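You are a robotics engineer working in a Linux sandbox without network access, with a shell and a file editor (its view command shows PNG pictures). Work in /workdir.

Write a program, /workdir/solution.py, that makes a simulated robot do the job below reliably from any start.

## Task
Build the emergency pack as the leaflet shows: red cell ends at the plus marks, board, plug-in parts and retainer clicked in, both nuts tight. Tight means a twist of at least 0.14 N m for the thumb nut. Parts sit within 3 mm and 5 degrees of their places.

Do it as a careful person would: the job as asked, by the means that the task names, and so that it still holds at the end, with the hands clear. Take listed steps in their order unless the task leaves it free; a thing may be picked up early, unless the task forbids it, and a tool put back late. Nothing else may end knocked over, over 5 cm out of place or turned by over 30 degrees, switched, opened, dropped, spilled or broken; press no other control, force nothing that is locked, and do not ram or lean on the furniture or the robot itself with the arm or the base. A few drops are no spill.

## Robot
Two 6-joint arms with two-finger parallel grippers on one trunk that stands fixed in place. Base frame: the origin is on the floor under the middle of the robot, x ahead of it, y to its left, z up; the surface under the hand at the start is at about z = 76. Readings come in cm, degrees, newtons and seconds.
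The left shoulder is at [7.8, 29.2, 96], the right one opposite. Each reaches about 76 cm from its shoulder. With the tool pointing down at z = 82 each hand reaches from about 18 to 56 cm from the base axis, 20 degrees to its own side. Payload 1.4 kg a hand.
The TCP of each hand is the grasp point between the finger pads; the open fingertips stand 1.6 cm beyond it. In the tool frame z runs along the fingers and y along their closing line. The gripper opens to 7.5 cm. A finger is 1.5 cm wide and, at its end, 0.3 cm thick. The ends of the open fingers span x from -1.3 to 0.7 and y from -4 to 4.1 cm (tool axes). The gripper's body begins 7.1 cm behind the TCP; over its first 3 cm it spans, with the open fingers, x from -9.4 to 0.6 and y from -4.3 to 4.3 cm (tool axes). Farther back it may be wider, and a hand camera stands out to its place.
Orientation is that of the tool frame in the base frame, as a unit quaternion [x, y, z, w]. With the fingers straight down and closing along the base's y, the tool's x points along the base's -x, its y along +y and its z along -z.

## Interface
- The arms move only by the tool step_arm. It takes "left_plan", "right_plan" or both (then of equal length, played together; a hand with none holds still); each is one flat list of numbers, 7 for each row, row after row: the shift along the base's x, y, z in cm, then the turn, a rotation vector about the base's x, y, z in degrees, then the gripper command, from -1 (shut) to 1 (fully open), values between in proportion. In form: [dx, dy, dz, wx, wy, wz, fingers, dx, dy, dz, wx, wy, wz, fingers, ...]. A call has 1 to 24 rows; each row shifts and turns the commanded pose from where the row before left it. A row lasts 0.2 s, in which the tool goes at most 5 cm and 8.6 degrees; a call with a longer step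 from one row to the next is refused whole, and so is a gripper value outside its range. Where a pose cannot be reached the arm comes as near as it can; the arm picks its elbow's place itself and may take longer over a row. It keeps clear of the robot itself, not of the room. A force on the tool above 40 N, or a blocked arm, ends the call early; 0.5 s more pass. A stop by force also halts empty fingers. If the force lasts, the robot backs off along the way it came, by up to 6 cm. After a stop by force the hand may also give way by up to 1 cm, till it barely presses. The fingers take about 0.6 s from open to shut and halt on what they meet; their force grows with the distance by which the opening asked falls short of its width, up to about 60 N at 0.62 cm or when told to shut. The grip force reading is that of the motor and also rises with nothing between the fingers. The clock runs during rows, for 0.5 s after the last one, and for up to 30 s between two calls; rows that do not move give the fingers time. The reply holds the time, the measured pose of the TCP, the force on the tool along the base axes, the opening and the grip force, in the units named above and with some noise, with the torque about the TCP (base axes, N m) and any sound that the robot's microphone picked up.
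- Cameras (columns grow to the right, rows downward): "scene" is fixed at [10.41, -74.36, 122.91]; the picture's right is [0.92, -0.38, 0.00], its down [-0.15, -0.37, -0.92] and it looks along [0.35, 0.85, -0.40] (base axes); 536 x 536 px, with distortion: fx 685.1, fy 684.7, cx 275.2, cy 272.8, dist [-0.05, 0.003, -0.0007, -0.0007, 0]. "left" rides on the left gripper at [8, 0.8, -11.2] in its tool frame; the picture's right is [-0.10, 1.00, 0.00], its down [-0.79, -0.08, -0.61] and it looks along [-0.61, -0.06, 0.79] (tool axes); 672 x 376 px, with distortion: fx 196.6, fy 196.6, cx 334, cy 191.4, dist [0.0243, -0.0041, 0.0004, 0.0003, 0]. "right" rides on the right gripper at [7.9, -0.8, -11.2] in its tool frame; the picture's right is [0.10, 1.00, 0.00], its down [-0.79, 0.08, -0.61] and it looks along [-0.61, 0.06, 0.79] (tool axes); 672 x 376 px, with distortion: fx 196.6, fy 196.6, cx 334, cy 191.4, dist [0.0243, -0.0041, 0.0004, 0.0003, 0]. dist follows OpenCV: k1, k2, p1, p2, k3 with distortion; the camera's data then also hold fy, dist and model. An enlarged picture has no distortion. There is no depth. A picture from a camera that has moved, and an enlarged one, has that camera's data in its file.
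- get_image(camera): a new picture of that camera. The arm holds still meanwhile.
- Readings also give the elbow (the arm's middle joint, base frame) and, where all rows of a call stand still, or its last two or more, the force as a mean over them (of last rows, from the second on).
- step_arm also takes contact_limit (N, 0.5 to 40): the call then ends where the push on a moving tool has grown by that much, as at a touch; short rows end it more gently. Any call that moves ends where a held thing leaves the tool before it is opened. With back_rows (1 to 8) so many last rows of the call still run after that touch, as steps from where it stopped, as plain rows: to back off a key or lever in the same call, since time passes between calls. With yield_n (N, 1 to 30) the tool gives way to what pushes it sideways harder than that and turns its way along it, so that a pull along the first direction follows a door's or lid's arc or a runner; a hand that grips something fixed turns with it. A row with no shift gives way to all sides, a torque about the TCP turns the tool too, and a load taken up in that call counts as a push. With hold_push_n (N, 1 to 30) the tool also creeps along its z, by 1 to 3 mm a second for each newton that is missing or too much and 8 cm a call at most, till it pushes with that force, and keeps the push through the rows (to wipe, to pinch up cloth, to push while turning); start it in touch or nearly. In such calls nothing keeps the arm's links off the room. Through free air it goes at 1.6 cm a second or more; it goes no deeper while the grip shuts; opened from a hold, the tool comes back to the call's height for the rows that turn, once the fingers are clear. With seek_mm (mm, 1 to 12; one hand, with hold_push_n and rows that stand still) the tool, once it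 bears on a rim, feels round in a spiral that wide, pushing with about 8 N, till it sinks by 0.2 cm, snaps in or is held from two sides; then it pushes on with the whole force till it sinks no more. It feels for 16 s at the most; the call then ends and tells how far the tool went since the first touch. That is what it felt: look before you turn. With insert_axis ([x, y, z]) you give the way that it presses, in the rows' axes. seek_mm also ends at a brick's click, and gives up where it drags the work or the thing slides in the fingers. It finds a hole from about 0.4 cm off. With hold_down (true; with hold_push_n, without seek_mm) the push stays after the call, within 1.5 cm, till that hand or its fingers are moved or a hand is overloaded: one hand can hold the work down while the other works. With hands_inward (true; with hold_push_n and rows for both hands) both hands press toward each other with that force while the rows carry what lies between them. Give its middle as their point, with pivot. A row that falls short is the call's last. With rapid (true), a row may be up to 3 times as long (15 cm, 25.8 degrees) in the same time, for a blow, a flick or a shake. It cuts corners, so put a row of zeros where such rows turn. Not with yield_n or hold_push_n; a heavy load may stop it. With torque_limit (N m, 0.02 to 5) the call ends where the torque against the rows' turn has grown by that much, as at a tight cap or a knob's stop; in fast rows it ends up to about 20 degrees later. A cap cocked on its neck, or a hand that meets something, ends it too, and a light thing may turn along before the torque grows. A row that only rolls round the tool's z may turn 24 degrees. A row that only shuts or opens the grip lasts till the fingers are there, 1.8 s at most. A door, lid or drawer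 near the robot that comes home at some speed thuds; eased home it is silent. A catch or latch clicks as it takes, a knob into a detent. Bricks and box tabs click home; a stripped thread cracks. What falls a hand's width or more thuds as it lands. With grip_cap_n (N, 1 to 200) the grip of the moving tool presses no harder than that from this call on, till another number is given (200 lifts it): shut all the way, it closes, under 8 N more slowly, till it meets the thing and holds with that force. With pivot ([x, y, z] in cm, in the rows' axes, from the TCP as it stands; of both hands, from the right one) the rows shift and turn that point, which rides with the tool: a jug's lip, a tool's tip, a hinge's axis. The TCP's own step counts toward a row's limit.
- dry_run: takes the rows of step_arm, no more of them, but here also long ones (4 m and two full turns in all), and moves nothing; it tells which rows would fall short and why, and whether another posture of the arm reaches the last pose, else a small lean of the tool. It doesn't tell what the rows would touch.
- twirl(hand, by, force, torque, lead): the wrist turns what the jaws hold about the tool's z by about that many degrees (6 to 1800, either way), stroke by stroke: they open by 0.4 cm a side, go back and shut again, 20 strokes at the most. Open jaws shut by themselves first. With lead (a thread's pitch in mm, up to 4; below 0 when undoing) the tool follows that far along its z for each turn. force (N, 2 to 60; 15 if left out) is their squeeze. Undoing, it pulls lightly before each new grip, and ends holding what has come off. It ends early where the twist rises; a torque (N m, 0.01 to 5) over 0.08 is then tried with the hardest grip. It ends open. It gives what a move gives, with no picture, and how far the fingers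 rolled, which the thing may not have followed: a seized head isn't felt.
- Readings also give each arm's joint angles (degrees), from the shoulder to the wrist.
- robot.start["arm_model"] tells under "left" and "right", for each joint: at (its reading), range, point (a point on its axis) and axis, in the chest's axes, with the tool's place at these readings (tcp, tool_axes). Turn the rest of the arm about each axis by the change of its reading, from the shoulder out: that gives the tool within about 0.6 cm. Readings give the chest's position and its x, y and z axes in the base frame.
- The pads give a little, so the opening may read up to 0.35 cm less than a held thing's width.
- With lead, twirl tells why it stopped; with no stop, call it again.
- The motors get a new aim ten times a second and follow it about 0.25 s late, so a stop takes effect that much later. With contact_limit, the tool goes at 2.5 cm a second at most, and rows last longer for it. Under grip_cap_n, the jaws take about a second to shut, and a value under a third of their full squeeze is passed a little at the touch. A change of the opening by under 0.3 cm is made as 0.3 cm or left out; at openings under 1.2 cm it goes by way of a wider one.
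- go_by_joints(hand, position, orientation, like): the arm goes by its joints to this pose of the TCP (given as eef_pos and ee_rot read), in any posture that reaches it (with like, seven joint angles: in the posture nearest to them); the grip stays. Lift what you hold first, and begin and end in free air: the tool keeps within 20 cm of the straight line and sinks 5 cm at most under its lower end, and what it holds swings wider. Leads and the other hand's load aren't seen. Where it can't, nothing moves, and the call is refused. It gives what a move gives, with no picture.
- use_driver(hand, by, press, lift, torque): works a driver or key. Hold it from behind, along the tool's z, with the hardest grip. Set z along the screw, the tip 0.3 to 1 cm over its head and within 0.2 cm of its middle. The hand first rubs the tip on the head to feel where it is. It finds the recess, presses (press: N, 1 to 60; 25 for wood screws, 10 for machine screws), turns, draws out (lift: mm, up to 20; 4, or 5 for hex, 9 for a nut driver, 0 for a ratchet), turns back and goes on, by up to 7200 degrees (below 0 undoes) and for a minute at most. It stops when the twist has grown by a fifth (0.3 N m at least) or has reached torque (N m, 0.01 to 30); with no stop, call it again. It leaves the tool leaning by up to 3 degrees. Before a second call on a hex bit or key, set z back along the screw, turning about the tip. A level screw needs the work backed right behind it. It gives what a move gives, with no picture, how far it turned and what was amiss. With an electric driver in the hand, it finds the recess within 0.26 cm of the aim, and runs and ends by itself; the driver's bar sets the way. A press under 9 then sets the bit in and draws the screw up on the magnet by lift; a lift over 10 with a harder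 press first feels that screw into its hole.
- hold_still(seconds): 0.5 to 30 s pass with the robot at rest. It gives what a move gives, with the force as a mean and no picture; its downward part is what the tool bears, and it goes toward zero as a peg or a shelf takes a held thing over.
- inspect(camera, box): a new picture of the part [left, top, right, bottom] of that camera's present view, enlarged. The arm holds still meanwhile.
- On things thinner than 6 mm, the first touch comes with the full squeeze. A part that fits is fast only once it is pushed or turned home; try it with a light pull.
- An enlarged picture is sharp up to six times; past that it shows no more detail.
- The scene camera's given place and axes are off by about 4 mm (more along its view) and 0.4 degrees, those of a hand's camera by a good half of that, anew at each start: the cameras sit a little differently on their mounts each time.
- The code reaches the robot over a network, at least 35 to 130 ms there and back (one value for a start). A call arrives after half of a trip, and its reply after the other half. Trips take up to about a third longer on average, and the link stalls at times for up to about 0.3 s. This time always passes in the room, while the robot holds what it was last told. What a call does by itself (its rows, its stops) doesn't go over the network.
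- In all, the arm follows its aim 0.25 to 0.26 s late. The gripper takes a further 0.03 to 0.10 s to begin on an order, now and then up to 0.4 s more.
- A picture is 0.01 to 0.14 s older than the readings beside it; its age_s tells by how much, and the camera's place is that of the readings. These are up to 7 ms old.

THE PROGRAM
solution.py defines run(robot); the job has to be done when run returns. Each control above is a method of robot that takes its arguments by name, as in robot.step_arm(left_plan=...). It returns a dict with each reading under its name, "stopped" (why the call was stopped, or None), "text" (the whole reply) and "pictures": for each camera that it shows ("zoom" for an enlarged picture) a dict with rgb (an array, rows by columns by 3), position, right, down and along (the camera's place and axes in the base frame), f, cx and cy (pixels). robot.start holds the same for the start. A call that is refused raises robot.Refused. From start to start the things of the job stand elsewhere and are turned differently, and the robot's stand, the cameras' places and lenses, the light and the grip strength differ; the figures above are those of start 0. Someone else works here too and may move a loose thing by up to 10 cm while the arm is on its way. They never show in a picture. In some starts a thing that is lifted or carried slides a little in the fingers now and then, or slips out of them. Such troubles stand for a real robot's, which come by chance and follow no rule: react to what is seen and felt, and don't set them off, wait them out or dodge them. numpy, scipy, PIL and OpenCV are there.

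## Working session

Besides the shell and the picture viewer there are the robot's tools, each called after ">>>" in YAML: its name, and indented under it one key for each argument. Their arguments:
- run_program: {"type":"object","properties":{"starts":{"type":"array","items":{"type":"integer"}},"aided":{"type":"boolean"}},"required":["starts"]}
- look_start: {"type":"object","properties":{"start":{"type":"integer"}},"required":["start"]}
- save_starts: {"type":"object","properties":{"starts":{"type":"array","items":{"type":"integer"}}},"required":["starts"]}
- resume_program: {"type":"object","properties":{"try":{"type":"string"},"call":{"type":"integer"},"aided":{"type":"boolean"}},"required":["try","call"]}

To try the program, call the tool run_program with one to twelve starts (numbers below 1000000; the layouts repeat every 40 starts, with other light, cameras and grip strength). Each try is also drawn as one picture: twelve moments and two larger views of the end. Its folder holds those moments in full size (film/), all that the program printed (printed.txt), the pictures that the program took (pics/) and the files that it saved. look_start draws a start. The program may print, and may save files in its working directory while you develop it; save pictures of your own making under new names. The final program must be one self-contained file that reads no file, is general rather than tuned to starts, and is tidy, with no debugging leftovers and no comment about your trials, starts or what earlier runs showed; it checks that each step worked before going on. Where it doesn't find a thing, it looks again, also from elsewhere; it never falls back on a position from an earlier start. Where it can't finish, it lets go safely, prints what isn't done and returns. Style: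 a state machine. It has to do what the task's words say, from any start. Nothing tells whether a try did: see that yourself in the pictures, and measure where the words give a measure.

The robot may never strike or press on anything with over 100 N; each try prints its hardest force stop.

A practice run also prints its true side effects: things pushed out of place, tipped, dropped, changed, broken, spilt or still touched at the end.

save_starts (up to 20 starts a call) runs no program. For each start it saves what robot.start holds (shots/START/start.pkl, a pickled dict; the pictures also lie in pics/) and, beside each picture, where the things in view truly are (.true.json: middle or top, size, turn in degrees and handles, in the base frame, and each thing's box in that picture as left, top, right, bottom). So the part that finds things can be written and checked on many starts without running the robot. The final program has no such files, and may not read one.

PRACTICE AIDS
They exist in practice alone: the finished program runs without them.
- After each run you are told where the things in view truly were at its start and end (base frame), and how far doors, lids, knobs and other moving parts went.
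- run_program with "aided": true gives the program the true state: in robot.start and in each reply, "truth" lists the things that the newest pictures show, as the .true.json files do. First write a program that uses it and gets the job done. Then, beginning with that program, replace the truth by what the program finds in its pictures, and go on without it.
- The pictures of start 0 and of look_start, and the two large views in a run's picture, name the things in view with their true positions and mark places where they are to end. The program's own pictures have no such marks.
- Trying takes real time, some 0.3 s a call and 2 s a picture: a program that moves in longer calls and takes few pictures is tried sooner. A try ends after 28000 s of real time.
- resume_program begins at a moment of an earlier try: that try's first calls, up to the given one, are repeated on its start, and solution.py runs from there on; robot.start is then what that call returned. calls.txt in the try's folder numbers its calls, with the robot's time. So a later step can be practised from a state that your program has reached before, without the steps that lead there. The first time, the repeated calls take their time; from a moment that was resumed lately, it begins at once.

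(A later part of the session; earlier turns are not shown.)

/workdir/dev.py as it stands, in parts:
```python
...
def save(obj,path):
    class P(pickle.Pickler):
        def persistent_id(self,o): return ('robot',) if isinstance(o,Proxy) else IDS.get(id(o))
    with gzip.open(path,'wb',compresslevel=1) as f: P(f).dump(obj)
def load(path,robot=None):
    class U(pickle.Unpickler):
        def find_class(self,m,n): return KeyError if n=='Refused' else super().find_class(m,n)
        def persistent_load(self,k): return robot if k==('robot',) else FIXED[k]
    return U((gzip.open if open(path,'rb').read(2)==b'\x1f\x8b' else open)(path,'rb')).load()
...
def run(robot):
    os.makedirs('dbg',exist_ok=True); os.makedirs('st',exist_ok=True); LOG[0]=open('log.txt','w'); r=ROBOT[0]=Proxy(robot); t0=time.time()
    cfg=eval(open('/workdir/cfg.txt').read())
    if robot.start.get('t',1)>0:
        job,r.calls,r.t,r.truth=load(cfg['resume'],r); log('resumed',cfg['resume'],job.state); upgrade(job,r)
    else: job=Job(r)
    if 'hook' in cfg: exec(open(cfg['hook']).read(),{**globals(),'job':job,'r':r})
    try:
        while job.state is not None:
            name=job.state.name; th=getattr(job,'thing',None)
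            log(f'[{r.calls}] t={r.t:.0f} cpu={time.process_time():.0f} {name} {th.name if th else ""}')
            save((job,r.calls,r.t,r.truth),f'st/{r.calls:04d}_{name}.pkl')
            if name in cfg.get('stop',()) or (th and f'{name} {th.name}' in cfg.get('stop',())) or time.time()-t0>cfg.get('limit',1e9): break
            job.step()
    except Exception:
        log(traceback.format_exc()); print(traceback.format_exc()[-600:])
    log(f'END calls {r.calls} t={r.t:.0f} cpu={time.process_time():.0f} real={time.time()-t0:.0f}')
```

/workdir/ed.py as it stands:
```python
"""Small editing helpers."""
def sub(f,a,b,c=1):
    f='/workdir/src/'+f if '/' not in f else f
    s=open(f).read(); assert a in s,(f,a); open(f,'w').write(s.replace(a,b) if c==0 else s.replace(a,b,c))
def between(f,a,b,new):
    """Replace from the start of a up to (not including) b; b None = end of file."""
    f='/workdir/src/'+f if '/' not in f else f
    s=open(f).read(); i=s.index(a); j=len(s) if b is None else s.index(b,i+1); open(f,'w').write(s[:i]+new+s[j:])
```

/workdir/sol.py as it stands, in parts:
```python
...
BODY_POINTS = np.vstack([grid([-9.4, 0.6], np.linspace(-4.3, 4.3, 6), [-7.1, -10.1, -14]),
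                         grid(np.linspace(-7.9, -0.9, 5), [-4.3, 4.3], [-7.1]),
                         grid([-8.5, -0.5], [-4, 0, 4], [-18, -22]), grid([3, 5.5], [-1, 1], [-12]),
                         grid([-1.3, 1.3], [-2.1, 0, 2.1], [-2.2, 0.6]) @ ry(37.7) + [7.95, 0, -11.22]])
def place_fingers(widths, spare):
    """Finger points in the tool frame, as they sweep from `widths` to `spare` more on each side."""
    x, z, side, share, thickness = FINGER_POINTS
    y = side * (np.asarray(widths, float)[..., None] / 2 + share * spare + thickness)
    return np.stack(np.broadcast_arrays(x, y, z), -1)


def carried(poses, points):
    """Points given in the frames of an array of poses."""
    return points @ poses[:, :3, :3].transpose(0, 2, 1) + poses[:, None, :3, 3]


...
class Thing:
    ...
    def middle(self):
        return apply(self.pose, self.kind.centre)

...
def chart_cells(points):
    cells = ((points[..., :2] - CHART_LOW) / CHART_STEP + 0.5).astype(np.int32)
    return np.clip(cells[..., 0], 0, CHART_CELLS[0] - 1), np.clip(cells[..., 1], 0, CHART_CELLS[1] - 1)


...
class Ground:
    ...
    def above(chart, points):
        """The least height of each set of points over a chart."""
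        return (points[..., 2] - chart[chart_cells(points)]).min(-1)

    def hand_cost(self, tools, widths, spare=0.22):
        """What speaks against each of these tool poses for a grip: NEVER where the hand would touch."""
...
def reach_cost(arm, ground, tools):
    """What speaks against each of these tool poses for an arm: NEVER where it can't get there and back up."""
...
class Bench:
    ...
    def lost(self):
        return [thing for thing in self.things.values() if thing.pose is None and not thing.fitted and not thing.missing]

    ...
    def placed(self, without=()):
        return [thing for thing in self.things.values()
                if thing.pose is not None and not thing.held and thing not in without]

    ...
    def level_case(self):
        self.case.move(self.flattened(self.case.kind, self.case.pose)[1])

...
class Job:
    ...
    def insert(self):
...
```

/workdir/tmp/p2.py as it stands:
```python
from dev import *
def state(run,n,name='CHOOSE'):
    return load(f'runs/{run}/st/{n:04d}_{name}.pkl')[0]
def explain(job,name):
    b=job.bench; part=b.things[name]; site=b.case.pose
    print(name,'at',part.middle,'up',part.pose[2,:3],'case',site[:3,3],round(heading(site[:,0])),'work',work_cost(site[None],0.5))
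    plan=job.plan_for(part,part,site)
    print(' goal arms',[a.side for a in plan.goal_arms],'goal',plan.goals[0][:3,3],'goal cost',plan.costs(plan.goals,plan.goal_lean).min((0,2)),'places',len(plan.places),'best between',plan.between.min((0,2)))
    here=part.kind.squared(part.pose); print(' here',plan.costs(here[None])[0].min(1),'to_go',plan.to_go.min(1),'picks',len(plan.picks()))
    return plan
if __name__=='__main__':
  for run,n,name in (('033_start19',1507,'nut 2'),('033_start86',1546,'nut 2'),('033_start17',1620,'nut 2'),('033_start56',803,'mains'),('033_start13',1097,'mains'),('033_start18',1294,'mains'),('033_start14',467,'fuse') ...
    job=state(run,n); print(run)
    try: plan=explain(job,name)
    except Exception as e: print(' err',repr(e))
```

```bash
cd /workdir && cat > tmp/e.py <<'EOF'
from ed import *
sub('tmp/p2.py','''    return load(f'runs/{run}/st/{n:04d}_{name}.pkl')[0]''','''    for f in sorted(glob.glob(f'runs/{run}/st/*.pkl')):
        if int(os.path.basename(f)[:4])>=n:
            job=load(f)[0]
            if job.bench.things[name].pose is not None and not job.bench.lost(): print(f); return job''')
sub('tmp/p2.py','job=state(run,n); print(run)','job=state(run,n,name)')
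sub('dev.py',"""f'st/{r.calls:04d}_{name}.pkl')""","""f'st/{r.calls:04d}_{name}.pkl') if not os.path.exists(f'st/{r.calls:04d}_{name}.pkl') else None""")
EOF
PYTHONPATH=. python3 tmp/e.py; ./py tmp/p2.py
```

```text
runs/033_start19/st/1550_CHOOSE.pkl
nut 2 at [ 43.92 -22.22  76.65] up [0. 0. 1.] case [39.16  6.11 76.  ] -89 work [0.31]
 goal arms ['left'] goal [39.   18.82 79.82] goal cost [1000000. 1000000.] places 144 best between [0. 0.]
 here [1.19 0.  ] to_go [1000000. 1000000.] picks 0
runs/033_start86/st/1589_CHOOSE.pkl
nut 2 at [ 27.19 -17.19  76.65] up [0. 0. 1.] case [41.82 -7.03 76.  ] -83 work [0.54]
 goal arms ['left'] goal [40.19  5.5  79.72] goal cost [1000000. 1000000.] places 144 best between [0. 0.]
 here [0.35 0.  ] to_go [1000000. 1000000.] picks 0
runs/033_start17/st/1675_CHOOSE.pkl
nut 2 at [28.55  2.94 76.65] up [0. 0. 1.] case [40.22 10.86 76.  ] -91 work [0.5]
 goal arms ['left'] goal [40.45 23.57 79.85] goal cost [1000000. 1000000.] places 122 best between [0. 0.]
 here [0.  0.1] to_go [1000000. 1000000.] picks 0
runs/033_start56/st/0822_CHOOSE.pkl
mains at [ 52.06 -24.06  76.55] up [-1. -0.  0.] case [34.95 -2.7  76.  ] -89 work [0.01]
 goal arms ['left', 'right'] goal [ 35.15 -13.1   76.9 ] goal cost [0.65 0.  ] places 216 best between [0. 0.]
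 here [1000000.         2.89] to_go [0.65 0.  ] picks 1
runs/033_start13/st/1377_CHOOSE.pkl
mains at [ 42.3  -19.35  77.8 ] up [-0.07 -0.01  1.  ] case [40.63 -9.11 76.  ] -80 work [0.25]
 goal arms ['left', 'right'] goal [ 42.4  -19.36  76.9 ] goal cost [1000000.       0.] places 216 best between [0. 0.]
 here [4.68 0.04] to_go [4.39 0.  ] picks 106
runs/033_start18/st/1355_CHOOSE.pkl
mains at [38.93 -2.95 77.8 ] up [ 0. -0.  1.] case [39.03  7.53 76.  ] -90 work [0.26]
 goal arms ['left', 'right'] goal [39.02 -2.87 76.9 ] goal cost [0.01 0.01] places 216 best between [0. 0.]
 here [0.   0.05] to_go [0.01 0.01] picks 103
runs/033_start14/st/0527_CHOOSE.pkl
fuse at [76.05 37.96 76.5 ] up [ 1. -0. -0.] case [43.51  4.47 76.  ] -100 work [1.33]
 goal arms ['left', 'right'] goal [43.76  5.85 76.9 ] goal cost [0.   0.62] places 214 best between [0. 0.]
 here [1000000. 1000000.] to_go [0.   0.62] picks 0
runs/033_start15/st/1914_CHOOSE.pkl
cover at [31.94 12.83 77.3 ] up [ 0. -0.  1.] case [43.86 10.53 76.  ] -105 work [0.74]
 goal arms ['left', 'right'] goal [43.85 10.53 76.3 ] goal cost [1000000. 1000000.] places 56 best between [0. 0.]
 here [0.   0.06] to_go [1000000. 1000000.] picks 0Traceback (most recent call last):
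  File "/workdir/tmp/e.py", line 7, in <module>
    sub('dev.py',"""f'st/{r.calls:04d}_{name}.pkl')""","""f'st/{r.calls:04d}_{name}.pkl') if not os.path.exists(f'st/{r.calls:04d}_{name}.pkl') else None""")
    ~~~^^^^^^^^^^^^^^^^^^^^^^^^^^^^^^^^^^^^^^^^^^^^^^^^^^^^^^^^^^^^^^^^^^^^^^^^^^^^^^^^^^^^^^^^^^^^^^^^^^^^^^^^^^^^^^^^^^^^^^^^^^^^^^^^^^^^^^^^^^^^^^^^^^^^^^
  File "/workdir/ed.py", line 4, in sub
    s=open(f).read(); assert a in s,(f,a); open(f,'w').write(s.replace(a,b) if c==0 else s.replace(a,b,c))
      ~~~~^^^
FileNotFoundError: [Errno 2] No such file or directory: '/workdir/src/dev.py'
```

```bash
cd /workdir && python3 - <<'EOF'
s=open('dev.py').read()
s=s.replace("""            save((job,r.calls,r.t,r.truth),f'st/{r.calls:04d}_{name}.pkl')""","""            if not os.path.exists(f'st/{r.calls:04d}_{name}.pkl'): save((job,r.calls,r.t,r.truth),f'st/{r.calls:04d}_{name}.pkl')""")
open('dev.py','w').write(s)
EOF
cat > tmp/p3.py <<'EOF'
import sys; sys.path.insert(0,'tmp')
from p2 import *
for run,n,name in (('033_start19',1507,'nut 2'),('033_start15',1892,'cover')):
    job=state(run,n,name); b=job.bench; b.level_case(); plan=explain(job,name)
    tools=(plan.goals[:,None]@plan.grasps).reshape(-1,4,4); W=np.tile(plan.widths,len(plan.goals))
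    lean=np.degrees(np.arccos(-tools[:,2,2].clip(-1,1))); k=lean<plan.goal_lean; tools,W=tools[k],W[k]; g=plan.ground
    print(len(tools),'reach',[reach_cost(a,g,tools).min() for a in job.worker.arms],'hand',g.hand_cost(tools,W).min())
    print('tight',g.above(g.heights,carried(tools,place_fingers(W,0.27))).max(),'body',g.above(g.wide,carried(tools,BODY_POINTS)).max())
    print([(t.name,t.middle.round(1)) for t in b.placed() if np.linalg.norm(t.middle-plan.goals[0][:3,3])<9])
    p=plan.goals[0][:3,3]; print(g.heights[chart_cells(p+np.outer(np.arange(-4,4.1,.5),X))])
    print(b.things['cover'].seat)
EOF
./py tmp/p3.py
```

```text
runs/033_start19/st/1550_CHOOSE.pkl
nut 2 at [ 43.92 -22.22  76.65] up [0. 0. 1.] case [39.16  6.1  76.  ] -89 work [0.31]
 goal arms ['left'] goal [38.95 18.82 79.74] goal cost [1000000. 1000000.] places 144 best between [0. 0.]
 here [1.19 0.  ] to_go [1000000. 1000000.] picks 0Traceback (most recent call last):
  File "/workdir/tmp/p3.py", line 7, in <module>
    print(len(tools),'reach',[reach_cost(a,g,tools).min() for a in job.worker.arms],'hand',g.hand_cost(tools,W).min())
                              ~~~~~~~~~~~~~~~~~~~~~~~~~^^
    return umr_minimum(a, axis, None, out, keepdims, initial, where)
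ValueError: zero-size array to reduction operation minimum which has no identity
```

```bash
cd /workdir && wc -l src/*.py && cat src/m_job.py
```

```text
   172 src/a_geometry.py
   149 src/b_shapes.py
   134 src/c_models.py
   295 src/d_vision.py
   228 src/e_arm.py
   212 src/f_parts.py
   251 src/g_planning.py
   115 src/h_calibration.py
   296 src/i_colours.py
   185 src/j_bench.py
   205 src/k_robot.py
   374 src/l_handling.py
   342 src/m_job.py
  2958 total


# ------------------------------------------------------------ state machine

class State(enum.Enum):
    SURVEY = enum.auto()         # look the table over
    CALIBRATE = enum.auto()      # find the arms' errors
    LOCATE = enum.auto()         # find the things whose places are not known
    CHOOSE = enum.auto()         # decide what to move next, and how
    PICK = enum.auto()
    CARRY = enum.auto()
    SET_DOWN = enum.auto()       # on the table: out of the way, or for another grip
    STEADY = enum.auto()         # the other hand holds the pack down for a nut
    INSERT = enum.auto()
    PRESS = enum.auto()          # a part that stands in its seat but has not clicked
    THREAD = enum.auto()         # start a nut on its stud
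    SCREW = enum.auto()          # one stroke of the wrist
    CHECK = enum.auto()          # look at the part just fitted
    RECOVER = enum.auto()        # get the hands out of a step that failed
    LAY_DOWN = enum.auto()       # a held thing with which there is no way on
    GIVE_UP = enum.auto()
    FINISH = enum.auto()


LEAFLET_STEPS = [["board"], ["selector", "fuse"], ["mains", "lamp", "button"], ["cell 1"], ["cell 2"], ["cell 3"],
                 ["retainer"], ["cover"], ["nut 1"], ["nut 2"]]
SEARCH_ORDER = ["cover", "case", "board", "block", "rest", "cell 1", "cell 2", "cell 3", "nut 1", "nut 2", "selector",
                "button", "mains", "fuse", "retainer", "lamp"]
GOAL_LEAN = {"nut": 2.0, "cover": 30.0, "cell": 30.0}

MOST_TROUBLES, MOST_MOVES, MOST_DEAD_ENDS, MOST_STROKES = 40, 90, 4, 45


class Job:
    """The state machine: each state is a method, which gives the next state."""

    def __init__(self, robot):
        self.worker = Fitter(robot)
        self.bench = self.worker.bench
        self.state = State.SURVEY
        self.views = []              # pictures of the table as it is now
        self.searches = 0            # rounds of the present search
        self.thing = self.plan = self.arm = self.place = None
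        self.regrip = False          # whether the held thing has to be put down
        self.tried_grips = []        # tool poses of the picks since the last part was fitted
        self.attempts = 0            # at the present seat
        self.twists, self.strokes = [], 0        # at the present nut
        self.troubles, self.moves, self.dead_ends = [], 0, 0

    def step(self):
        try:
            self.state = getattr(self, self.state.name.lower())()
        except Trouble as trouble:
            self.troubles.append(str(trouble))
            self.regrip = self.regrip or isinstance(trouble, BadGrip)
            self.state = State.RECOVER if len(self.troubles) < MOST_TROUBLES else State.GIVE_UP

    def survey(self):
        for arm in self.worker.arms:
            self.worker.seat_camera(arm)
        for scatter in (0, 1, 1):
            self.views += self.worker.survey(scatter)
            if self.worker.find_marks(self.views) and self.bench.map_out(top_view(self.views, TABLE_Z)):
                return State.CALIBRATE
        self.troubles.append("the case, the cover or the leaflet was not found")
        return State.FINISH

    def calibrate(self):
        shown, calibration = {}, self.worker.calibration
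        for arm in reversed(self.worker.arms):
            shown.update(self.worker.calibrate(arm))
        for view in dict.fromkeys([view for view, _ in calibration.sightings] + self.views):
            self.worker.sight_marks(view)
        for view in self.views:
            view.camera = calibration.camera(view.posture)
        self.bench.leaflet_doubt = 0.7
        if not self.bench.map_out(top_view(self.views, TABLE_Z)):
            self.views = []
            return State.SURVEY
        for name in MARKS:
            if not shown.get(name):
                self.bench.things[name].lose()
        self.worker.calibrated = True
        return State.LOCATE

    def locate(self):
        """One round of the search: near where a thing was, else all over the table, at last also on other things."""
        lost = sorted(self.bench.lost(), key=lambda thing: SEARCH_ORDER.index(thing.name))
        if not lost or self.searches == 4:
            for thing in lost:
                thing.missing = True
            self.views, self.searches = [], 0
            return State.CHOOSE
        self.searches += 1
        if self.searches > 1:
            self.views = self.views[-30:] + self.worker.survey(1.0)
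        tops = self.bench.top_views(self.views) if self.views else None
        for thing in lost:
            if thing.pose is None and thing.last is not None and self.searches < 4:
                self.worker.search_near(thing)
            if thing.pose is None and tops:
                self.worker.search(thing, tops, self.searches > 2)
        return State.LOCATE

    def choose(self):
        if self.bench.lost():
            return State.LOCATE
        steps = [[self.bench.things[name] for name in step] for step in LEAFLET_STEPS]
        step = next((step for step in steps if not all(thing.done for thing in step)), None)
        if step is None:
            return State.FINISH
        self.moves += 1
        if self.moves > MOST_MOVES or self.dead_ends > MOST_DEAD_ENDS:
            return State.GIVE_UP
        case, pending = self.bench.case, [thing for thing in step if not thing.done]
        self.arm = next((arm for arm in self.worker.arms if arm.load is not None), None)
        if case.missing:
            return self.dead_end([case])
        if case.in_hand is None:
            self.bench.level_case()
        if self.arm is None and self.bench.adopt(pending[0]):
            return State.CHOOSE
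        if pending[0].fitted and work_cost(case.pose[None], 0.5)[0] < NEVER and self.arm is None:
            self.thing, self.arm = pending[0], self.nut_arm(pending[0], case.pose)
            return State.STEADY
        for self.plan in self.plans(pending):
            self.thing = self.plan.thing
            if self.arm is None and self.untried(self.plan.picks()):
                return State.PICK
            if self.arm is not None and self.arm.load is self.thing and self.plan.destinations(self.arm):
                return State.CARRY
        return self.dead_end(pending)

    def dead_end(self, things):
        """Forget what is known of some things with which there is no way on, and look for them anew."""
        self.troubles.append(f"there is no way to go on with the {things[0].name}")
        self.dead_ends, self.tried_grips = self.dead_ends + 1, []
        for thing in things:
            if thing.pose is not None and not thing.held:
                thing.lose()
        for thing in self.bench.things.values():
            thing.missing = False
        return State.CHOOSE if self.arm is None else State.LAY_DOWN

    def nut_arm(self, nut, site):
        return self.worker.arms[int(nut.home[1, 3] < site[1, 3])]

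    def plans(self, parts):
        """Plans for the next move, the most useful first."""
        bench, case = self.bench, self.bench.case
        loose, site = bench.loose(), case.pose
        if case.in_hand is not None or work_cost(case.pose[None], 0.5)[0] >= NEVER:
            site = find_workplace(case, bench.ground(bench.family(case) + loose), loose)
            if site is None:
                return
            parts = [case]
        in_the_way = [thing for thing in loose if distance_from_case(site[None], thing)[0] < CASE_ROOM]
        if parts == [case] and in_the_way:
            parts = []
            yield from (self.plan_for(thing, None, site) for thing in in_the_way if self.arm is None)
        for part in parts:
            if self.arm is None:
                self.swap_twins(part, loose, site)
            if not part.missing and (self.arm is None or self.arm.load is part and not self.regrip):
                yield self.plan_for(part, part, site)
        if self.arm is not None:
            yield self.plan_for(self.arm.load, None, site)
            return
        for thing in bench.neighbours([part for part in parts or in_the_way if not part.missing], loose):
            yield self.plan_for(thing, None, site)

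    def plan_for(self, thing, part, site):
        """A plan to bring a thing where this part belongs, or with no part out of the way of the case's site."""
        bench, arms = self.bench, self.worker.arms
        reserved = None if thing is bench.case else apply(site, rectangle(-15.5, 15.5, -4.4, 4.4, 0))
        plan = Plan(thing, bench.assembly(thing), arms, bench.ground(bench.family(thing), reserved))
        if part is bench.case:
            plan.aim_at([site], 45.0, arms)
        elif part is not None:
            name = part.kind.name
            plan.aim_at([pose(CELL_DROP * (name == "cell") * Z) @ part.home @ turn for turn in part.kind.turns],
                        GOAL_LEAN.get(name, 20.0), [self.nut_arm(part, site)] if name == "nut" else arms)
        return plan

    def swap_twins(self, part, loose, site):
        """Of the loose things of a part's kind, let the handiest one stand for it."""
        twins = [thing for thing in loose if thing.kind is part.kind]
        if twins and twins != [part]:
            part.swap(min(twins, key=lambda twin: min(
                (cost for cost, *_ in self.untried(self.plan_for(twin, part, site).picks())), default=NEVER)))

    def untried(self, picks):
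        """The best few of some picks that are unlike each other and unlike those tried before."""
        chosen = []
        for pick in picks[:400]:
            earlier = self.tried_grips + [(arm, tool) for _, arm, tool, _ in chosen]
            if len(chosen) < 5 and not any(arm is pick[1] and alike(tool, pick[2], 0.8, 9) for arm, tool in earlier):
                chosen.append(pick)
        return chosen

    def pick(self):
        for _, self.arm, tool, width in self.untried(self.plan.picks()):
            self.tried_grips.append((self.arm, tool))
            if self.worker.pick(self.arm, self.thing, inv(self.thing.kind.squared(self.thing.pose)) @ tool, width):
                self.attempts = 0
                return State.CARRY
        raise Trouble(f"no arm gets to the {self.thing.name}")

    def carry(self):
        arm, thing = self.arm, self.thing
        for _, place, final in self.plan.destinations(arm)[:12]:
            if final and thing.host is not None:
                if self.worker.reach_seat(arm, place):
                    self.place = pose(rotation=(inv(thing.home) @ place)[:3, :3])
                    return State.STEADY if thing.kind.name == "nut" and not self.worker.together else State.INSERT
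                continue
            if self.worker.together:
                self.worker.draw_back(self.worker.other(arm))
            if self.worker.hover(arm, place @ inv(thing.in_hand), 2.0):
                self.place = place
                return State.SET_DOWN
        raise BadGrip(f"there is no way to take the {thing.name} on")

    def set_down(self):
        self.worker.set_down(self.arm, self.place)
        self.regrip = False
        return State.CHOOSE

    def steady(self):
        self.worker.steady(self.worker.other(self.arm), self.thing)
        return State.SCREW if self.thing.fitted else State.INSERT

    def insert(self):
        arm, thing = self.arm, self.thing
        offsets = feelers(thing.kind)
        if self.attempts == len(offsets):
            raise BadGrip(f"the {thing.name} does not go in")
        self.attempts, clicks = self.attempts + 1, arm.clicks
        left = self.worker.enter(arm, offsets[self.attempts - 1] @ self.place)
        thing.fast = arm.clicks > clicks and thing.kind.name in CLICKING
        if thing.kind.name == "nut":
            return State.THREAD
        if left > SEATED and not thing.fast:
            self.worker.rise(arm, OVERVIEW.get(thing.kind.name, 3.0) - left)
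            return State.CARRY
        self.leave_in_seat()
        self.worker.rise(arm, 3.0)
        return State.CHECK

    def leave_in_seat(self):
        self.worker.let_go(self.arm)
        self.thing.seat, self.thing.fitted = self.thing.seat @ self.place, True
        self.attempts, self.dead_ends, self.tried_grips = 0, 0, []

    def check(self):
        thing = self.thing
        T = self.worker.find_in_seat(self.arm, thing)
        off = NEVER if T is None else np.linalg.norm(apply(T, thing.kind.centre) - thing.middle)
        if thing.kind.name == "nut":
            thing.fast = T is None or off < SEATED
        elif not thing.fast and (off > SEATED or thing.kind.turn_between(T, thing.pose) > 4.5):
            thing.unfit()
            raise Trouble(f"the {thing.name} is not in its seat")
        return State.PRESS if thing.kind.name in CLICKING and not thing.fast and self.attempts < 2 else State.CHOOSE

    def press(self):
        self.attempts, clicks = self.attempts + 1, [arm.clicks for arm in self.worker.arms]
        self.arm = self.worker.press(self.thing)
        self.thing.fast = clicks != [arm.clicks for arm in self.worker.arms]
        return State.CHECK

    def thread(self):
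        if not self.worker.start_thread(self.arm, self.thing):
            self.worker.rise(self.arm, 2.0)
            return State.CARRY
        self.leave_in_seat()
        self.twists, self.strokes = [], 0
        return State.SCREW

    def screw(self):
        self.strokes += 1
        if self.strokes > MOST_STROKES:
            self.troubles.append(f"the {self.thing.name} does not get tight")
            return State.GIVE_UP
        self.thing.fast = self.worker.stroke(self.arm, self.thing, self.twists)
        if not self.thing.fast:
            return State.SCREW
        for arm in (self.arm, self.worker.other(self.arm)):
            self.worker.draw_back(arm)
        return State.CHECK

    def recover(self):
        for arm in self.worker.arms:
            arm.rest()
            if arm.load is not None and arm.opening < arm.load_width - 0.4:
                arm.load.lose(arm.pose[:3, 3])
                arm.load, self.regrip = None, False
            if arm.load is None and arm.grip < SHUT < arm.opening:
                arm.fingers(min(arm.opening + 0.7, FULL_OPENING))
            self.worker.draw_back(arm)
        return State.CHOOSE if self.worker.calibrated else State.SURVEY

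    def lay_down(self):
        arm, thing = self.arm, self.arm.load
        with contextlib.suppress(Trouble):
            places = self.plan_for(thing, None, np.eye(4)).destinations(arm)[:12]
            any(self.worker.hover(arm, place @ inv(thing.in_hand), 2.0) for _, place, _ in places)
        with contextlib.suppress(Trouble):
            arm.descend(shifted(arm.pose, (TABLE_Z - arm.pose[2, 3]) * Z))
        self.worker.let_go(arm)
        thing.lose()
        self.worker.rise(arm, 3.0)
        self.regrip = False
        return State.CHOOSE

    def give_up(self):
        for self.arm in self.worker.arms:
            if self.arm.load is not None:
                with contextlib.suppress(Trouble):
                    self.lay_down()
        return State.FINISH

    def finish(self):
        for move in (self.worker.draw_back, self.worker.park):
            for arm in self.worker.arms:
                with contextlib.suppress(Trouble):
                    move(arm)
        parts = [self.bench.things[name] for step in LEAFLET_STEPS for name in step]
        undone = [part.name for part in parts if not part.done]
        unheard = [part.name for part in parts if part.done and part.kind.name in CLICKING and not part.fast]
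        if undone:
            print(f"Not done: {', '.join(undone)}. The last trouble: {(self.troubles or ['too many moves'])[-1]}.")
        if unheard:
            print(f"Pressed into the seat, but not heard to click: {', '.join(unheard)}.")
        if not undone and not unheard:
            print("The pack is built.")


def run(robot):
    job = Job(robot)
    while job.state is not None:
        job.step()
```

```bash
cd /workdir && cat src/l_handling.py
```

```text
# ---------------------------------------------------------------- handling

SPARE = 0.22
SHOWN = 0.52                 # the share of a thing's edges that has to show
CLICKING = ("board", "retainer", *PLUGS)

# How high above its seat a part begins to enter, and from how high the seat shows under it.
ENTRY = {"board": 0.8, "cell": 0.8, "retainer": 0.6, "cover": 1.45, "nut": 1.05, **dict.fromkeys(PLUGS, 0.7)}
OVERVIEW = {"cover": 4.7, "nut": 4.2}
STUD_SIGHT = 3.0             # the height of a nut from which all of its stud shows
NUT_WIDTH, NUT_OPENING = 2.16, 3.8
NUT_GRIP = 2.1               # how high the tool is above the foot of the nut that it turns
THREAD_LENGTH, THREAD_PITCH = 0.6, 0.08
PULL = 0.9                   # how far a nut is pulled to try its thread
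TIGHT = 0.2                  # the twist (N m) to which a nut is tightened, well above the 0.14 that it needs
CELL_DROP = 0.3              # a cell is let go about this far above its seat, to keep the fingers off the sockets


def feelers(kind):
    """The offsets with which a part is tried, one after the other, when it meets the rim of its seat."""
    shifts = [pose(0.15 * axis) for axis in (X, -X, Y, -Y)]
    turns = [pose(rotation=rz(k * min(math.degrees(0.15 / kind.reach), 10))) for k in (1, -1) if kind.name != "nut"]
    return [np.eye(4)] * 2 + (turns + shifts if kind.name == "button" else shifts + turns)


class BadGrip(Trouble):
    """The held thing has to be put down and taken anew."""


class Fitter(Worker):
    """Picks things up, puts them down and fits them."""

    def hover(self, arm, tool, least=3.0):
        """Go above a tool pose, clear of what stands round it; tells whether there was a way."""
        ground = self.bench.ground()
        height = max(least, 0.6 - ground.above(ground.wide, apply(tool, hand_points(arm))))
        return self.travel(arm, arm.kinematics.tool(raised_reading(arm, tool, height), arm.play))

    def rise(self, arm, height):
        arm.follow(arm.way([raised_reading(arm, arm.pose, height)], 1.0))

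    def measure(self, arm, view, thing, shift, turn):
        """Correct the pose of a thing on the bench from a picture."""
        if thing in self.bench.family(self.bench.case):
            self.bench.level_case()
        self.bench.screen(view, apply(thing.pose, thing.kind.hull), self.bench.family(thing))
        if arm.load is not None:
            view.screens.append((arm.load.kind.shape, inv(arm.kinematics.mount) @ arm.load.in_hand, 0.06))
        find = functools.partial(find_shape, reach=2 * shift) if thing.kind.radius < SMALL else find_large_shape
        fit = find(self.bench.assembly(thing), thing.pose, view, self.bench.spread(thing, shift, turn))
        if fit.support < SHOWN:
            thing.lose()
            raise Trouble(f"the {thing.name} is not where it was")
        thing.move(find_spin(thing.kind.shape, fit.pose, view) if thing.name == "button" else fit.pose)

    def measure_load(self, arm, view, fresh=False):
        """Find from a picture how the held thing sits in the hand; unless the grip is fresh it may have slid down."""
        thing, tool = arm.load, view.camera @ inv(arm.kinematics.mount)
        shape, pinch = self.bench.assembly(thing), apply(tool, PINCH)
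        self.bench.screen(view, apply(tool @ thing.gripped, thing.kind.hull), [])

        def fit_near(pitch, doubt, slide, reach):
            T = tool @ pose(PINCH, ry(pitch)) @ pose(-PINCH) @ thing.gripped
            spread = spread_about(T, pinch, [doubt, 0.04, 0.04], [1.0, 5.0, 1.5], tool[:3, :3])
            spread[:3, :3] += slide ** 2 * np.outer(T[2, :3], T[2, :3])
            return find_shape(shape, T, view, spread, reach)

        fit = fit_near(0, 0.15, 0.04, 0.4) if fresh else fit_near(0, 0.04, 0.3, 0.4)
        if fit.support < SHOWN + 0.08 and not fresh:
            wide = max((fit_near(pitch, 0.2, 0.8, 1.2) for pitch in (0, -12, 12, -25, 25)), key=lambda f: f.support)
            if wide.support > max(fit.support, SHOWN) + 0.1:
                apart = np.subtract(*(view.project(apply(f.pose, thing.kind.hull)) for f in (fit, wide)))
                if np.abs(apart).max() > 0.25 * view.scale(pinch):
                    fit, thing.gripped = wide, inv(tool) @ wide.pose
        if fit.support < SHOWN:
            raise BadGrip(f"the {thing.name} does not show in the hand")
        spin = inv(fit.pose) @ find_spin(shape, fit.pose, view) if thing.name == "button" else np.eye(4)
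        thing.in_hand, thing.gripped = inv(tool) @ fit.pose @ spin, thing.gripped @ spin

    def load_points(self, arm):
        return apply(arm.pose @ arm.load.in_hand, arm.load.kind.hull)

    def check_load(self, arm, beside=np.empty((0, 3)), margin=0.8):
        """Look at the held thing and at some points beside it, and make sure that it has not slid; gives the view."""
        thing = arm.load
        arm.rest()
        view, before = arm.look(np.vstack([self.load_points(arm), beside]), margin), thing.in_hand
        self.measure_load(arm, view)
        slide = np.linalg.norm(apply(thing.in_hand, thing.kind.centre) - apply(before, thing.kind.centre))
        if slide > 0.45 or thing.kind.turn_between(before, thing.in_hand) > 8:
            raise Trouble(f"the {thing.name} has slid in the hand")
        return view

    def pick(self, arm, thing, grasp, width):
        """Take a thing by a grasp; tells whether there was a way to it."""
        kind = thing.kind
        arm.grip = min(width + 2.0, FULL_OPENING)
        if not self.hover(arm, kind.squared(thing.pose) @ grasp):
            return False
        before = thing.middle
        self.measure(arm, arm.look(apply(thing.pose, kind.hull), 1.0), thing, 0.3, 3.0)
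        if np.linalg.norm(thing.middle - before) > 0.7:
            raise Trouble(f"the {thing.name} has been moved")
        tool = kind.squared(thing.pose) @ grasp
        arm.grip = min(width + 2 * SPARE + 0.1, FULL_OPENING)
        ground = self.bench.ground()
        clear = 0.4 - ground.above(ground.near, apply(tool, place_fingers(width, SPARE)))
        arm.settle(shifted(tool, max(clear, 0.8) * Z))
        if arm.descend(tool, 0.5):
            if arm.pose[2, 3] > tool[2, 3] + 0.3:
                self.bench.lose_near(thing.middle, 2.0)
                raise Trouble(f"the fingers meet something beside the {thing.name}")
            arm.shift(0.15 * Z)
        arm.fingers(0.0)
        if not -0.4 < arm.opening - width < 0.2:
            arm.fingers(min(max(arm.opening, width) + 0.7, FULL_OPENING))
            thing.lose()
            raise Trouble(f"the fingers did not close on the {thing.name}")
        thing.seen = kind.squared(thing.pose) if kind.name == "cell" else thing.pose
        off = inv(arm.pose) @ kind.squared(thing.pose) @ grasp
        snapped = pose(apply(off, PINCH) * [1, 0, 1], ry(rotvec(off)[1])) @ pose(-PINCH)
        thing.in_hand = thing.gripped = snapped @ inv(off) @ inv(arm.pose) @ thing.pose
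        arm.load, arm.load_width = thing, arm.opening
        with contextlib.suppress(BadGrip):
            self.measure_load(arm, arm.look(self.load_points(arm), 0.8), fresh=True)
        thing.gripped = thing.in_hand
        self.rise(arm, 3.0)
        if kind.radius < SMALL:
            arm.fingers(0.0, GENTLE)
        return True

    def let_go(self, arm):
        """Open the fingers; where their tips are wedged between other things, ease them and try a little higher."""
        thing, wanted = arm.load, min(arm.opening + 0.7, FULL_OPENING)
        thing.seen, thing.in_hand, arm.load = arm.pose @ thing.in_hand, None, None
        arm.fingers(wanted)
        for _ in range(6):
            if arm.opening < wanted - 0.2:
                arm.fingers(arm.opening - 0.3)
                arm.shift(0.25 * Z)
                arm.fingers(wanted)

    def set_down(self, arm, place):
        """Put the held thing on the table below the hand."""
        thing, shown = arm.load, True
        try:
            self.check_load(arm)
        except BadGrip:
            shown = False
        tool = place @ inv(thing.in_hand)
        arm.settle(shifted(tool, (0.6 if shown else 1.8) * Z), 0.1)
        arm.descend(shifted(tool, -0.6 * Z))
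        if shown and arm.pose[2, 3] > tool[2, 3] + 0.45:
            self.bench.lose_near(place[:3, 3], thing.kind.radius + 10)
            raise Trouble(f"something lies under the {thing.name}")
        self.let_go(arm)
        thing.seen = self.bench.flattened(thing.kind, thing.seen)[1]
        if not shown:
            thing.lose()
        self.rise(arm, 3.0)

    def reach_seat(self, arm, aim):
        """Go where the held part and its seat both show; tells whether there was a way."""
        thing = arm.load
        tools = np.array([aim @ pose(y * Y) @ inv(thing.in_hand) for y in ((-7, 7) if thing.name == "cover" else (0,))])
        costs = reach_cost(arm, self.bench.ground(), tools) + 0.2 * np.abs(tools[:, 0, 3] - 33)
        return any(self.hover(arm, tools[k], OVERVIEW.get(thing.kind.name, 3.0)) for k in np.argsort(costs))

    def sight_pair(self, arm, shift):
        """Measure the held part and its host in one picture; gives the view."""
        thing = arm.load
        view = self.check_load(arm, apply(thing.home, thing.kind.hull * [1, 1, 0]), 1.5)
        self.measure(arm, view, thing.host, shift, 3 * shift)
        return view

    def find_stud(self, arm):
        """Correct the pack's place by the stud under the held nut, which is sighted from two sides."""
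        nut, total, middle = arm.load, np.zeros((3, 3)), np.zeros(3)
        quarter = self.sweep(arm, nut, arm.pose, 1, 90)
        for poses in (quarter, quarter[::-1]):
            arm.follow(poses)
            view = self.sight_pair(arm, 0.3)
            fit = fit_edges(STUD, nut.home, [view], [0.1, 0.1, 0.02, 0.1, 0.1, 0.1], (8, 4, 3))
            point = apply(fit.pose if fit.support > SHOWN else nut.home, 0.7 * Z)
            sight = unit(point - view.camera[:3, 3])
            weight = np.eye(3) - 0.97 * np.outer(sight, sight)
            total, middle = total + weight, middle + weight @ point
        nut.host.move(shifted(nut.host.pose, np.linalg.solve(total, middle) - apply(nut.home, 0.7 * Z)))

    def line_up(self, arm, aim, height):
        """Bring the held part above its aim, which is given from its seat; gives the tool's pose at the aim."""
        tool = arm.load.home @ aim @ inv(arm.load.in_hand)
        if np.linalg.norm(gap(arm.pose, tool)[0][:2]) > 0.8:
            arm.arrive(shifted(tool, max(arm.pose[2, 3] - tool[2, 3], height) * Z), [])
        arm.settle(shifted(tool, height * Z), 0.04)
        return tool

    def enter(self, arm, aim):
        """Put the held part into its seat; tells how high above its aim it stopped."""
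        thing, name = arm.load, arm.load.kind.name
        arm.fingers(0.0)
        self.sight_pair(arm, 0.3)
        if name == "nut":
            self.line_up(arm, aim, STUD_SIGHT)
            self.find_stud(arm)
        elif name != "cover":
            self.line_up(arm, aim, ENTRY[name] + 0.6)
            self.sight_pair(arm, 0.1)
        tool = self.line_up(arm, aim, ENTRY[name] + 0.25)
        if name in CLICKING:
            arm.ease(arm.push(tool[2, 3], ENTRY[name], 26.0))
        elif name == "cell":
            tool = shifted(tool, (thing.home[2, 3] - apply(tool, place_fingers(0, 0))[:, 2].min()) * Z)
            arm.descend(tool, 0.15)
        else:
            arm.descend(shifted(tool, -0.3 * Z), 0.15)
        return arm.pose[2, 3] - tool[2, 3]

    def touch(self, arm, host, spot, most_lean, shunned=None):
        """Bring the shut fingertips just above a spot on a thing; gives the tool's height at the touch, or None.

        The hand keeps as far as it can from the upright through the place `shunned`.
        """
        point = apply(host.pose, spot)
        outward = rz(heading(point - arm_base(arm.side)))
        tools = np.array([pose(point, outward @ rz(way) @ ry(-lean) @ tool_down(yaw - way)) @ pose(-PINCH - 0.25 * Z)
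                          for way, lean, yaw in grid((0, -45, 45), range(0, most_lean + 1, 10), range(0, 360, 15))])
        costs = grip_costs([arm], self.bench.ground(), pose(0.6 * Z) @ tools, np.zeros(len(tools)))[0]
        if shunned is not None:
            apart = np.linalg.norm((carried(tools, BODY_POINTS) - shunned)[..., :2], axis=2).min(1)
            costs += 0.7 * np.maximum(22 - apart, 0)
        arm.grip = SHUT
        for k in np.argsort(costs)[:30:6]:
            if costs[k] < NEVER and self.hover(arm, tools[k]) and arm.can_follow(arm.way([arm.reading_for(tools[k])])):
                self.measure(arm, arm.look(point + circle(0, 0, 1, 0, 4), 3.0), host, 0.3, 1.0)
                tool = shifted(tools[k], apply(host.pose, spot) - point)
                arm.settle(shifted(tool, 0.8 * Z))
                return tool[2, 3]
        return None

    def press(self, thing):
        """Press a part that stands in its seat with the shut fingertips; gives the arm that did it."""
        corners = thing.kind.corners
        top = apply(thing.seat, corners[corners[:, 2] > corners[:, 2].max() - 0.05].mean(0))
        for arm in sorted(self.arms, key=lambda arm: np.linalg.norm(thing.middle - arm_base(arm.side))):
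            z = self.touch(arm, thing.host, top, 20)
            if z is not None:
                arm.ease(arm.push(z, 0.9, 32.0))
                self.rise(arm, 3.0)
                return arm
        raise Trouble(f"no hand can press the {thing.name}")

    def steady(self, arm, nut):
        """Hold the cover down at the end away from a nut."""
        self.together = nut.held
        z = self.touch(arm, self.bench.case, [-9.4 * np.sign(nut.seat[0, 3]), 0, COVER_TOP], 50, nut.home[:3, 3])
        if z is None or arm.push(z, 0.9, 12.0) < 5:
            raise Trouble("no hand can hold the pack down")
        self.together = True

    def draw_back(self, arm):
        """Lift a hand off the work."""
        self.together = False
        if arm.pose[2, 3] < TABLE_Z + 10:
            self.rise(arm, 4.0)

    def find_in_seat(self, arm, thing):
        """Look at a part that should be in its seat; gives its pose, or None if it doesn't show there."""
        arm.rest()
        view = arm.look(apply(thing.pose, thing.kind.hull), 1.5)
        self.measure(arm, view, thing.host, 0.2, 1.0)
        self.bench.screen(view, apply(thing.pose, thing.kind.hull), [thing])
        spread = spread_about(thing.pose, thing.middle, [0.06, 0.06, 0.4], [2.0, 2.0, 2.0])
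        fit = find_shape(thing.kind.shape, thing.pose, view, spread, 0.5)
        return fit.pose if fit.support > SHOWN else None

    def sweep(self, arm, nut, tool, way, most=180):
        """The poses through which a tool pose can be turned round a nut's stud: clockwise, or back if `way` is -1."""
        stud = nut.home[:3, 3]
        tools = np.array([pose(stud, rz(-way * angle)) @ pose(-stud) @ tool for angle in np.arange(0, most + 1, 7.5)])
        ground = self.bench.ground(self.bench.family(self.bench.case))
        costs = grip_costs([arm], ground, tools, np.full(len(tools), arm.opening))[0]
        free = (costs < NEVER) & (np.abs(inverse(arm.side, tools)[:, 5]) < 105) | (np.arange(len(tools)) < 3)
        for count in range(np.argmin(np.append(free, False)), 1, -3):
            poses = arm.way([arm.reading_for(T) for T in tools[1:count]], turn=8.5)
            if arm.can_follow(poses):
                return poses
        raise Trouble(f"the hand has no room to turn the {nut.name}")

    def sight_seat(self, arm, nut):
        """Measure the pack at a nut; gives the camera's pose as seen from the nut's seat."""
        view = arm.look(apply(nut.home, circle(0, 0, 3.2, 0, 8)), 0.5)
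        self.measure(arm, view, nut.host, 0.3, 1.0)
        return inv(nut.home) @ view.camera

    def start_thread(self, arm, nut):
        """Turn the held nut onto its stud; tells whether a light pull then takes the pack along."""
        nut.level = min((arm.pose @ nut.in_hand)[2, 3], nut.home[2, 3] + THREAD_LENGTH)
        arm.follow(self.sweep(arm, nut, shifted(arm.pose, -0.35 * Z), 1))
        low = self.sight_seat(arm, nut)
        arm.rows([np.append(PULL * Z, np.zeros(3)) / 4] * 4)
        sight, caught, free = (unit(inv(T)[:3, 3]) for T in (self.sight_seat(arm, nut), low, shifted(low, PULL * Z)))
        if sight @ caught < sight @ free:
            return False
        arm.shift(-0.7 * PULL * Z)
        return True

    def at_nut(self, arm, nut, yaw=None):
        """The upright tool pose that grips a nut on its stud, unless told otherwise turned like the hand."""
        yaw = heading(arm.pose[:3, 1]) - 90 if yaw is None else yaw
        return pose(np.append(nut.home[:2, 3], nut.level + NUT_GRIP), tool_down(yaw))

    def straddle(self, arm, nut):
        """Bring the open fingers on both sides of a nut on its stud."""
        tools = np.array([self.at_nut(arm, nut, yaw) for yaw in range(0, 360, 30)])
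        costs = reach_cost(arm, self.bench.ground(), tools) + np.nan_to_num(np.abs(inverse(arm.side, tools)[:, 5])) / 50
        arm.grip = NUT_OPENING
        if not any(self.hover(arm, tools[k]) for k in np.argsort(costs)[:4] if costs[k] < NEVER):
            raise Trouble(f"no arm gets to the {nut.name}")
        self.sight_seat(arm, nut)
        arm.settle(shifted(self.at_nut(arm, nut), 1.6 * Z), 0.1)
        arm.descend(self.at_nut(arm, nut), 0.5)

    def sight_nut(self, arm, nut):
        """Correct the pack's place by a nut on its stud, while the other hand holds the far end."""
        self.bench.level_case()
        view = arm.look(apply(nut.home, circle(0, 0, 3.2, 0, 8)), 0.5)
        stud, far = (apply(nut.host.pose, k * nut.seat[:3, 3]) * [1, 1, 0] for k in (1, -1))
        T = pose(stud + nut.level * Z)
        fit = find_shape(nut.kind.shape, T, view, spread_about(T, T[:3, 3], [0.3, 0.3, 0.08], 0.7), 0.6)
        if fit.support < SHOWN:
            self.measure(arm, view, nut.host, 0.3, 1.0)
        else:
            seen = fit.pose[:3, 3] * [1, 1, 0]
            nut.host.move(pose(seen, rz(heading(seen - far) - heading(stud - far))) @ pose(-stud) @ nut.host.pose)

    def grip_nut(self, arm, nut):
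        """Turn the open hand back round a nut on its stud and close it; tells whether it holds the nut."""
        if np.linalg.norm(gap(arm.pose, self.at_nut(arm, nut))[0]) > 1.2:
            self.straddle(arm, nut)
        arm.fingers(NUT_OPENING)
        arm.follow(self.sweep(arm, nut, shifted(self.at_nut(arm, nut), 0.15 * Z), -1))
        self.sight_nut(arm, nut)
        tool = self.at_nut(arm, nut)
        if np.linalg.norm(gap(arm.pose, tool)[0]) > 1.0:
            return False
        arm.settle(tool, 0.08, 3)
        arm.fingers(0.0)
        return abs(arm.opening - NUT_WIDTH) < 0.3

    def stroke(self, arm, nut, twists):
        """Turn a nut as far as the wrist goes and note the twists felt; tells whether it is tight."""
        if not self.grip_nut(arm, nut):
            arm.fingers(NUT_OPENING)
            self.rise(arm, 2.5)
            T = self.find_in_seat(arm, nut)
            if T is None:
                nut.unfit()
                raise Trouble(f"the {nut.name} is not on its stud")
            nut.level = min(nut.level, T[2, 3])
            return False
        start, felt = arm.q[5], 0.0
        poses = self.sweep(arm, nut, self.at_nut(arm, nut), 1)
        while len(poses) > 1 and felt < TIGHT:
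            count = 3 if twists and twists[-1] - np.median(twists) > 0.4 * TIGHT else 8
            arm.follow(poses[:count + 1])
            poses = poses[count:]
            twists.append(arm.twist)
            felt = np.mean(twists[-4:]) - np.median(twists)
        nut.level = max(nut.level - THREAD_PITCH * abs(arm.q[5] - start) / 360, nut.home[2, 3])
        arm.fingers(NUT_OPENING)
        return felt >= TIGHT
```

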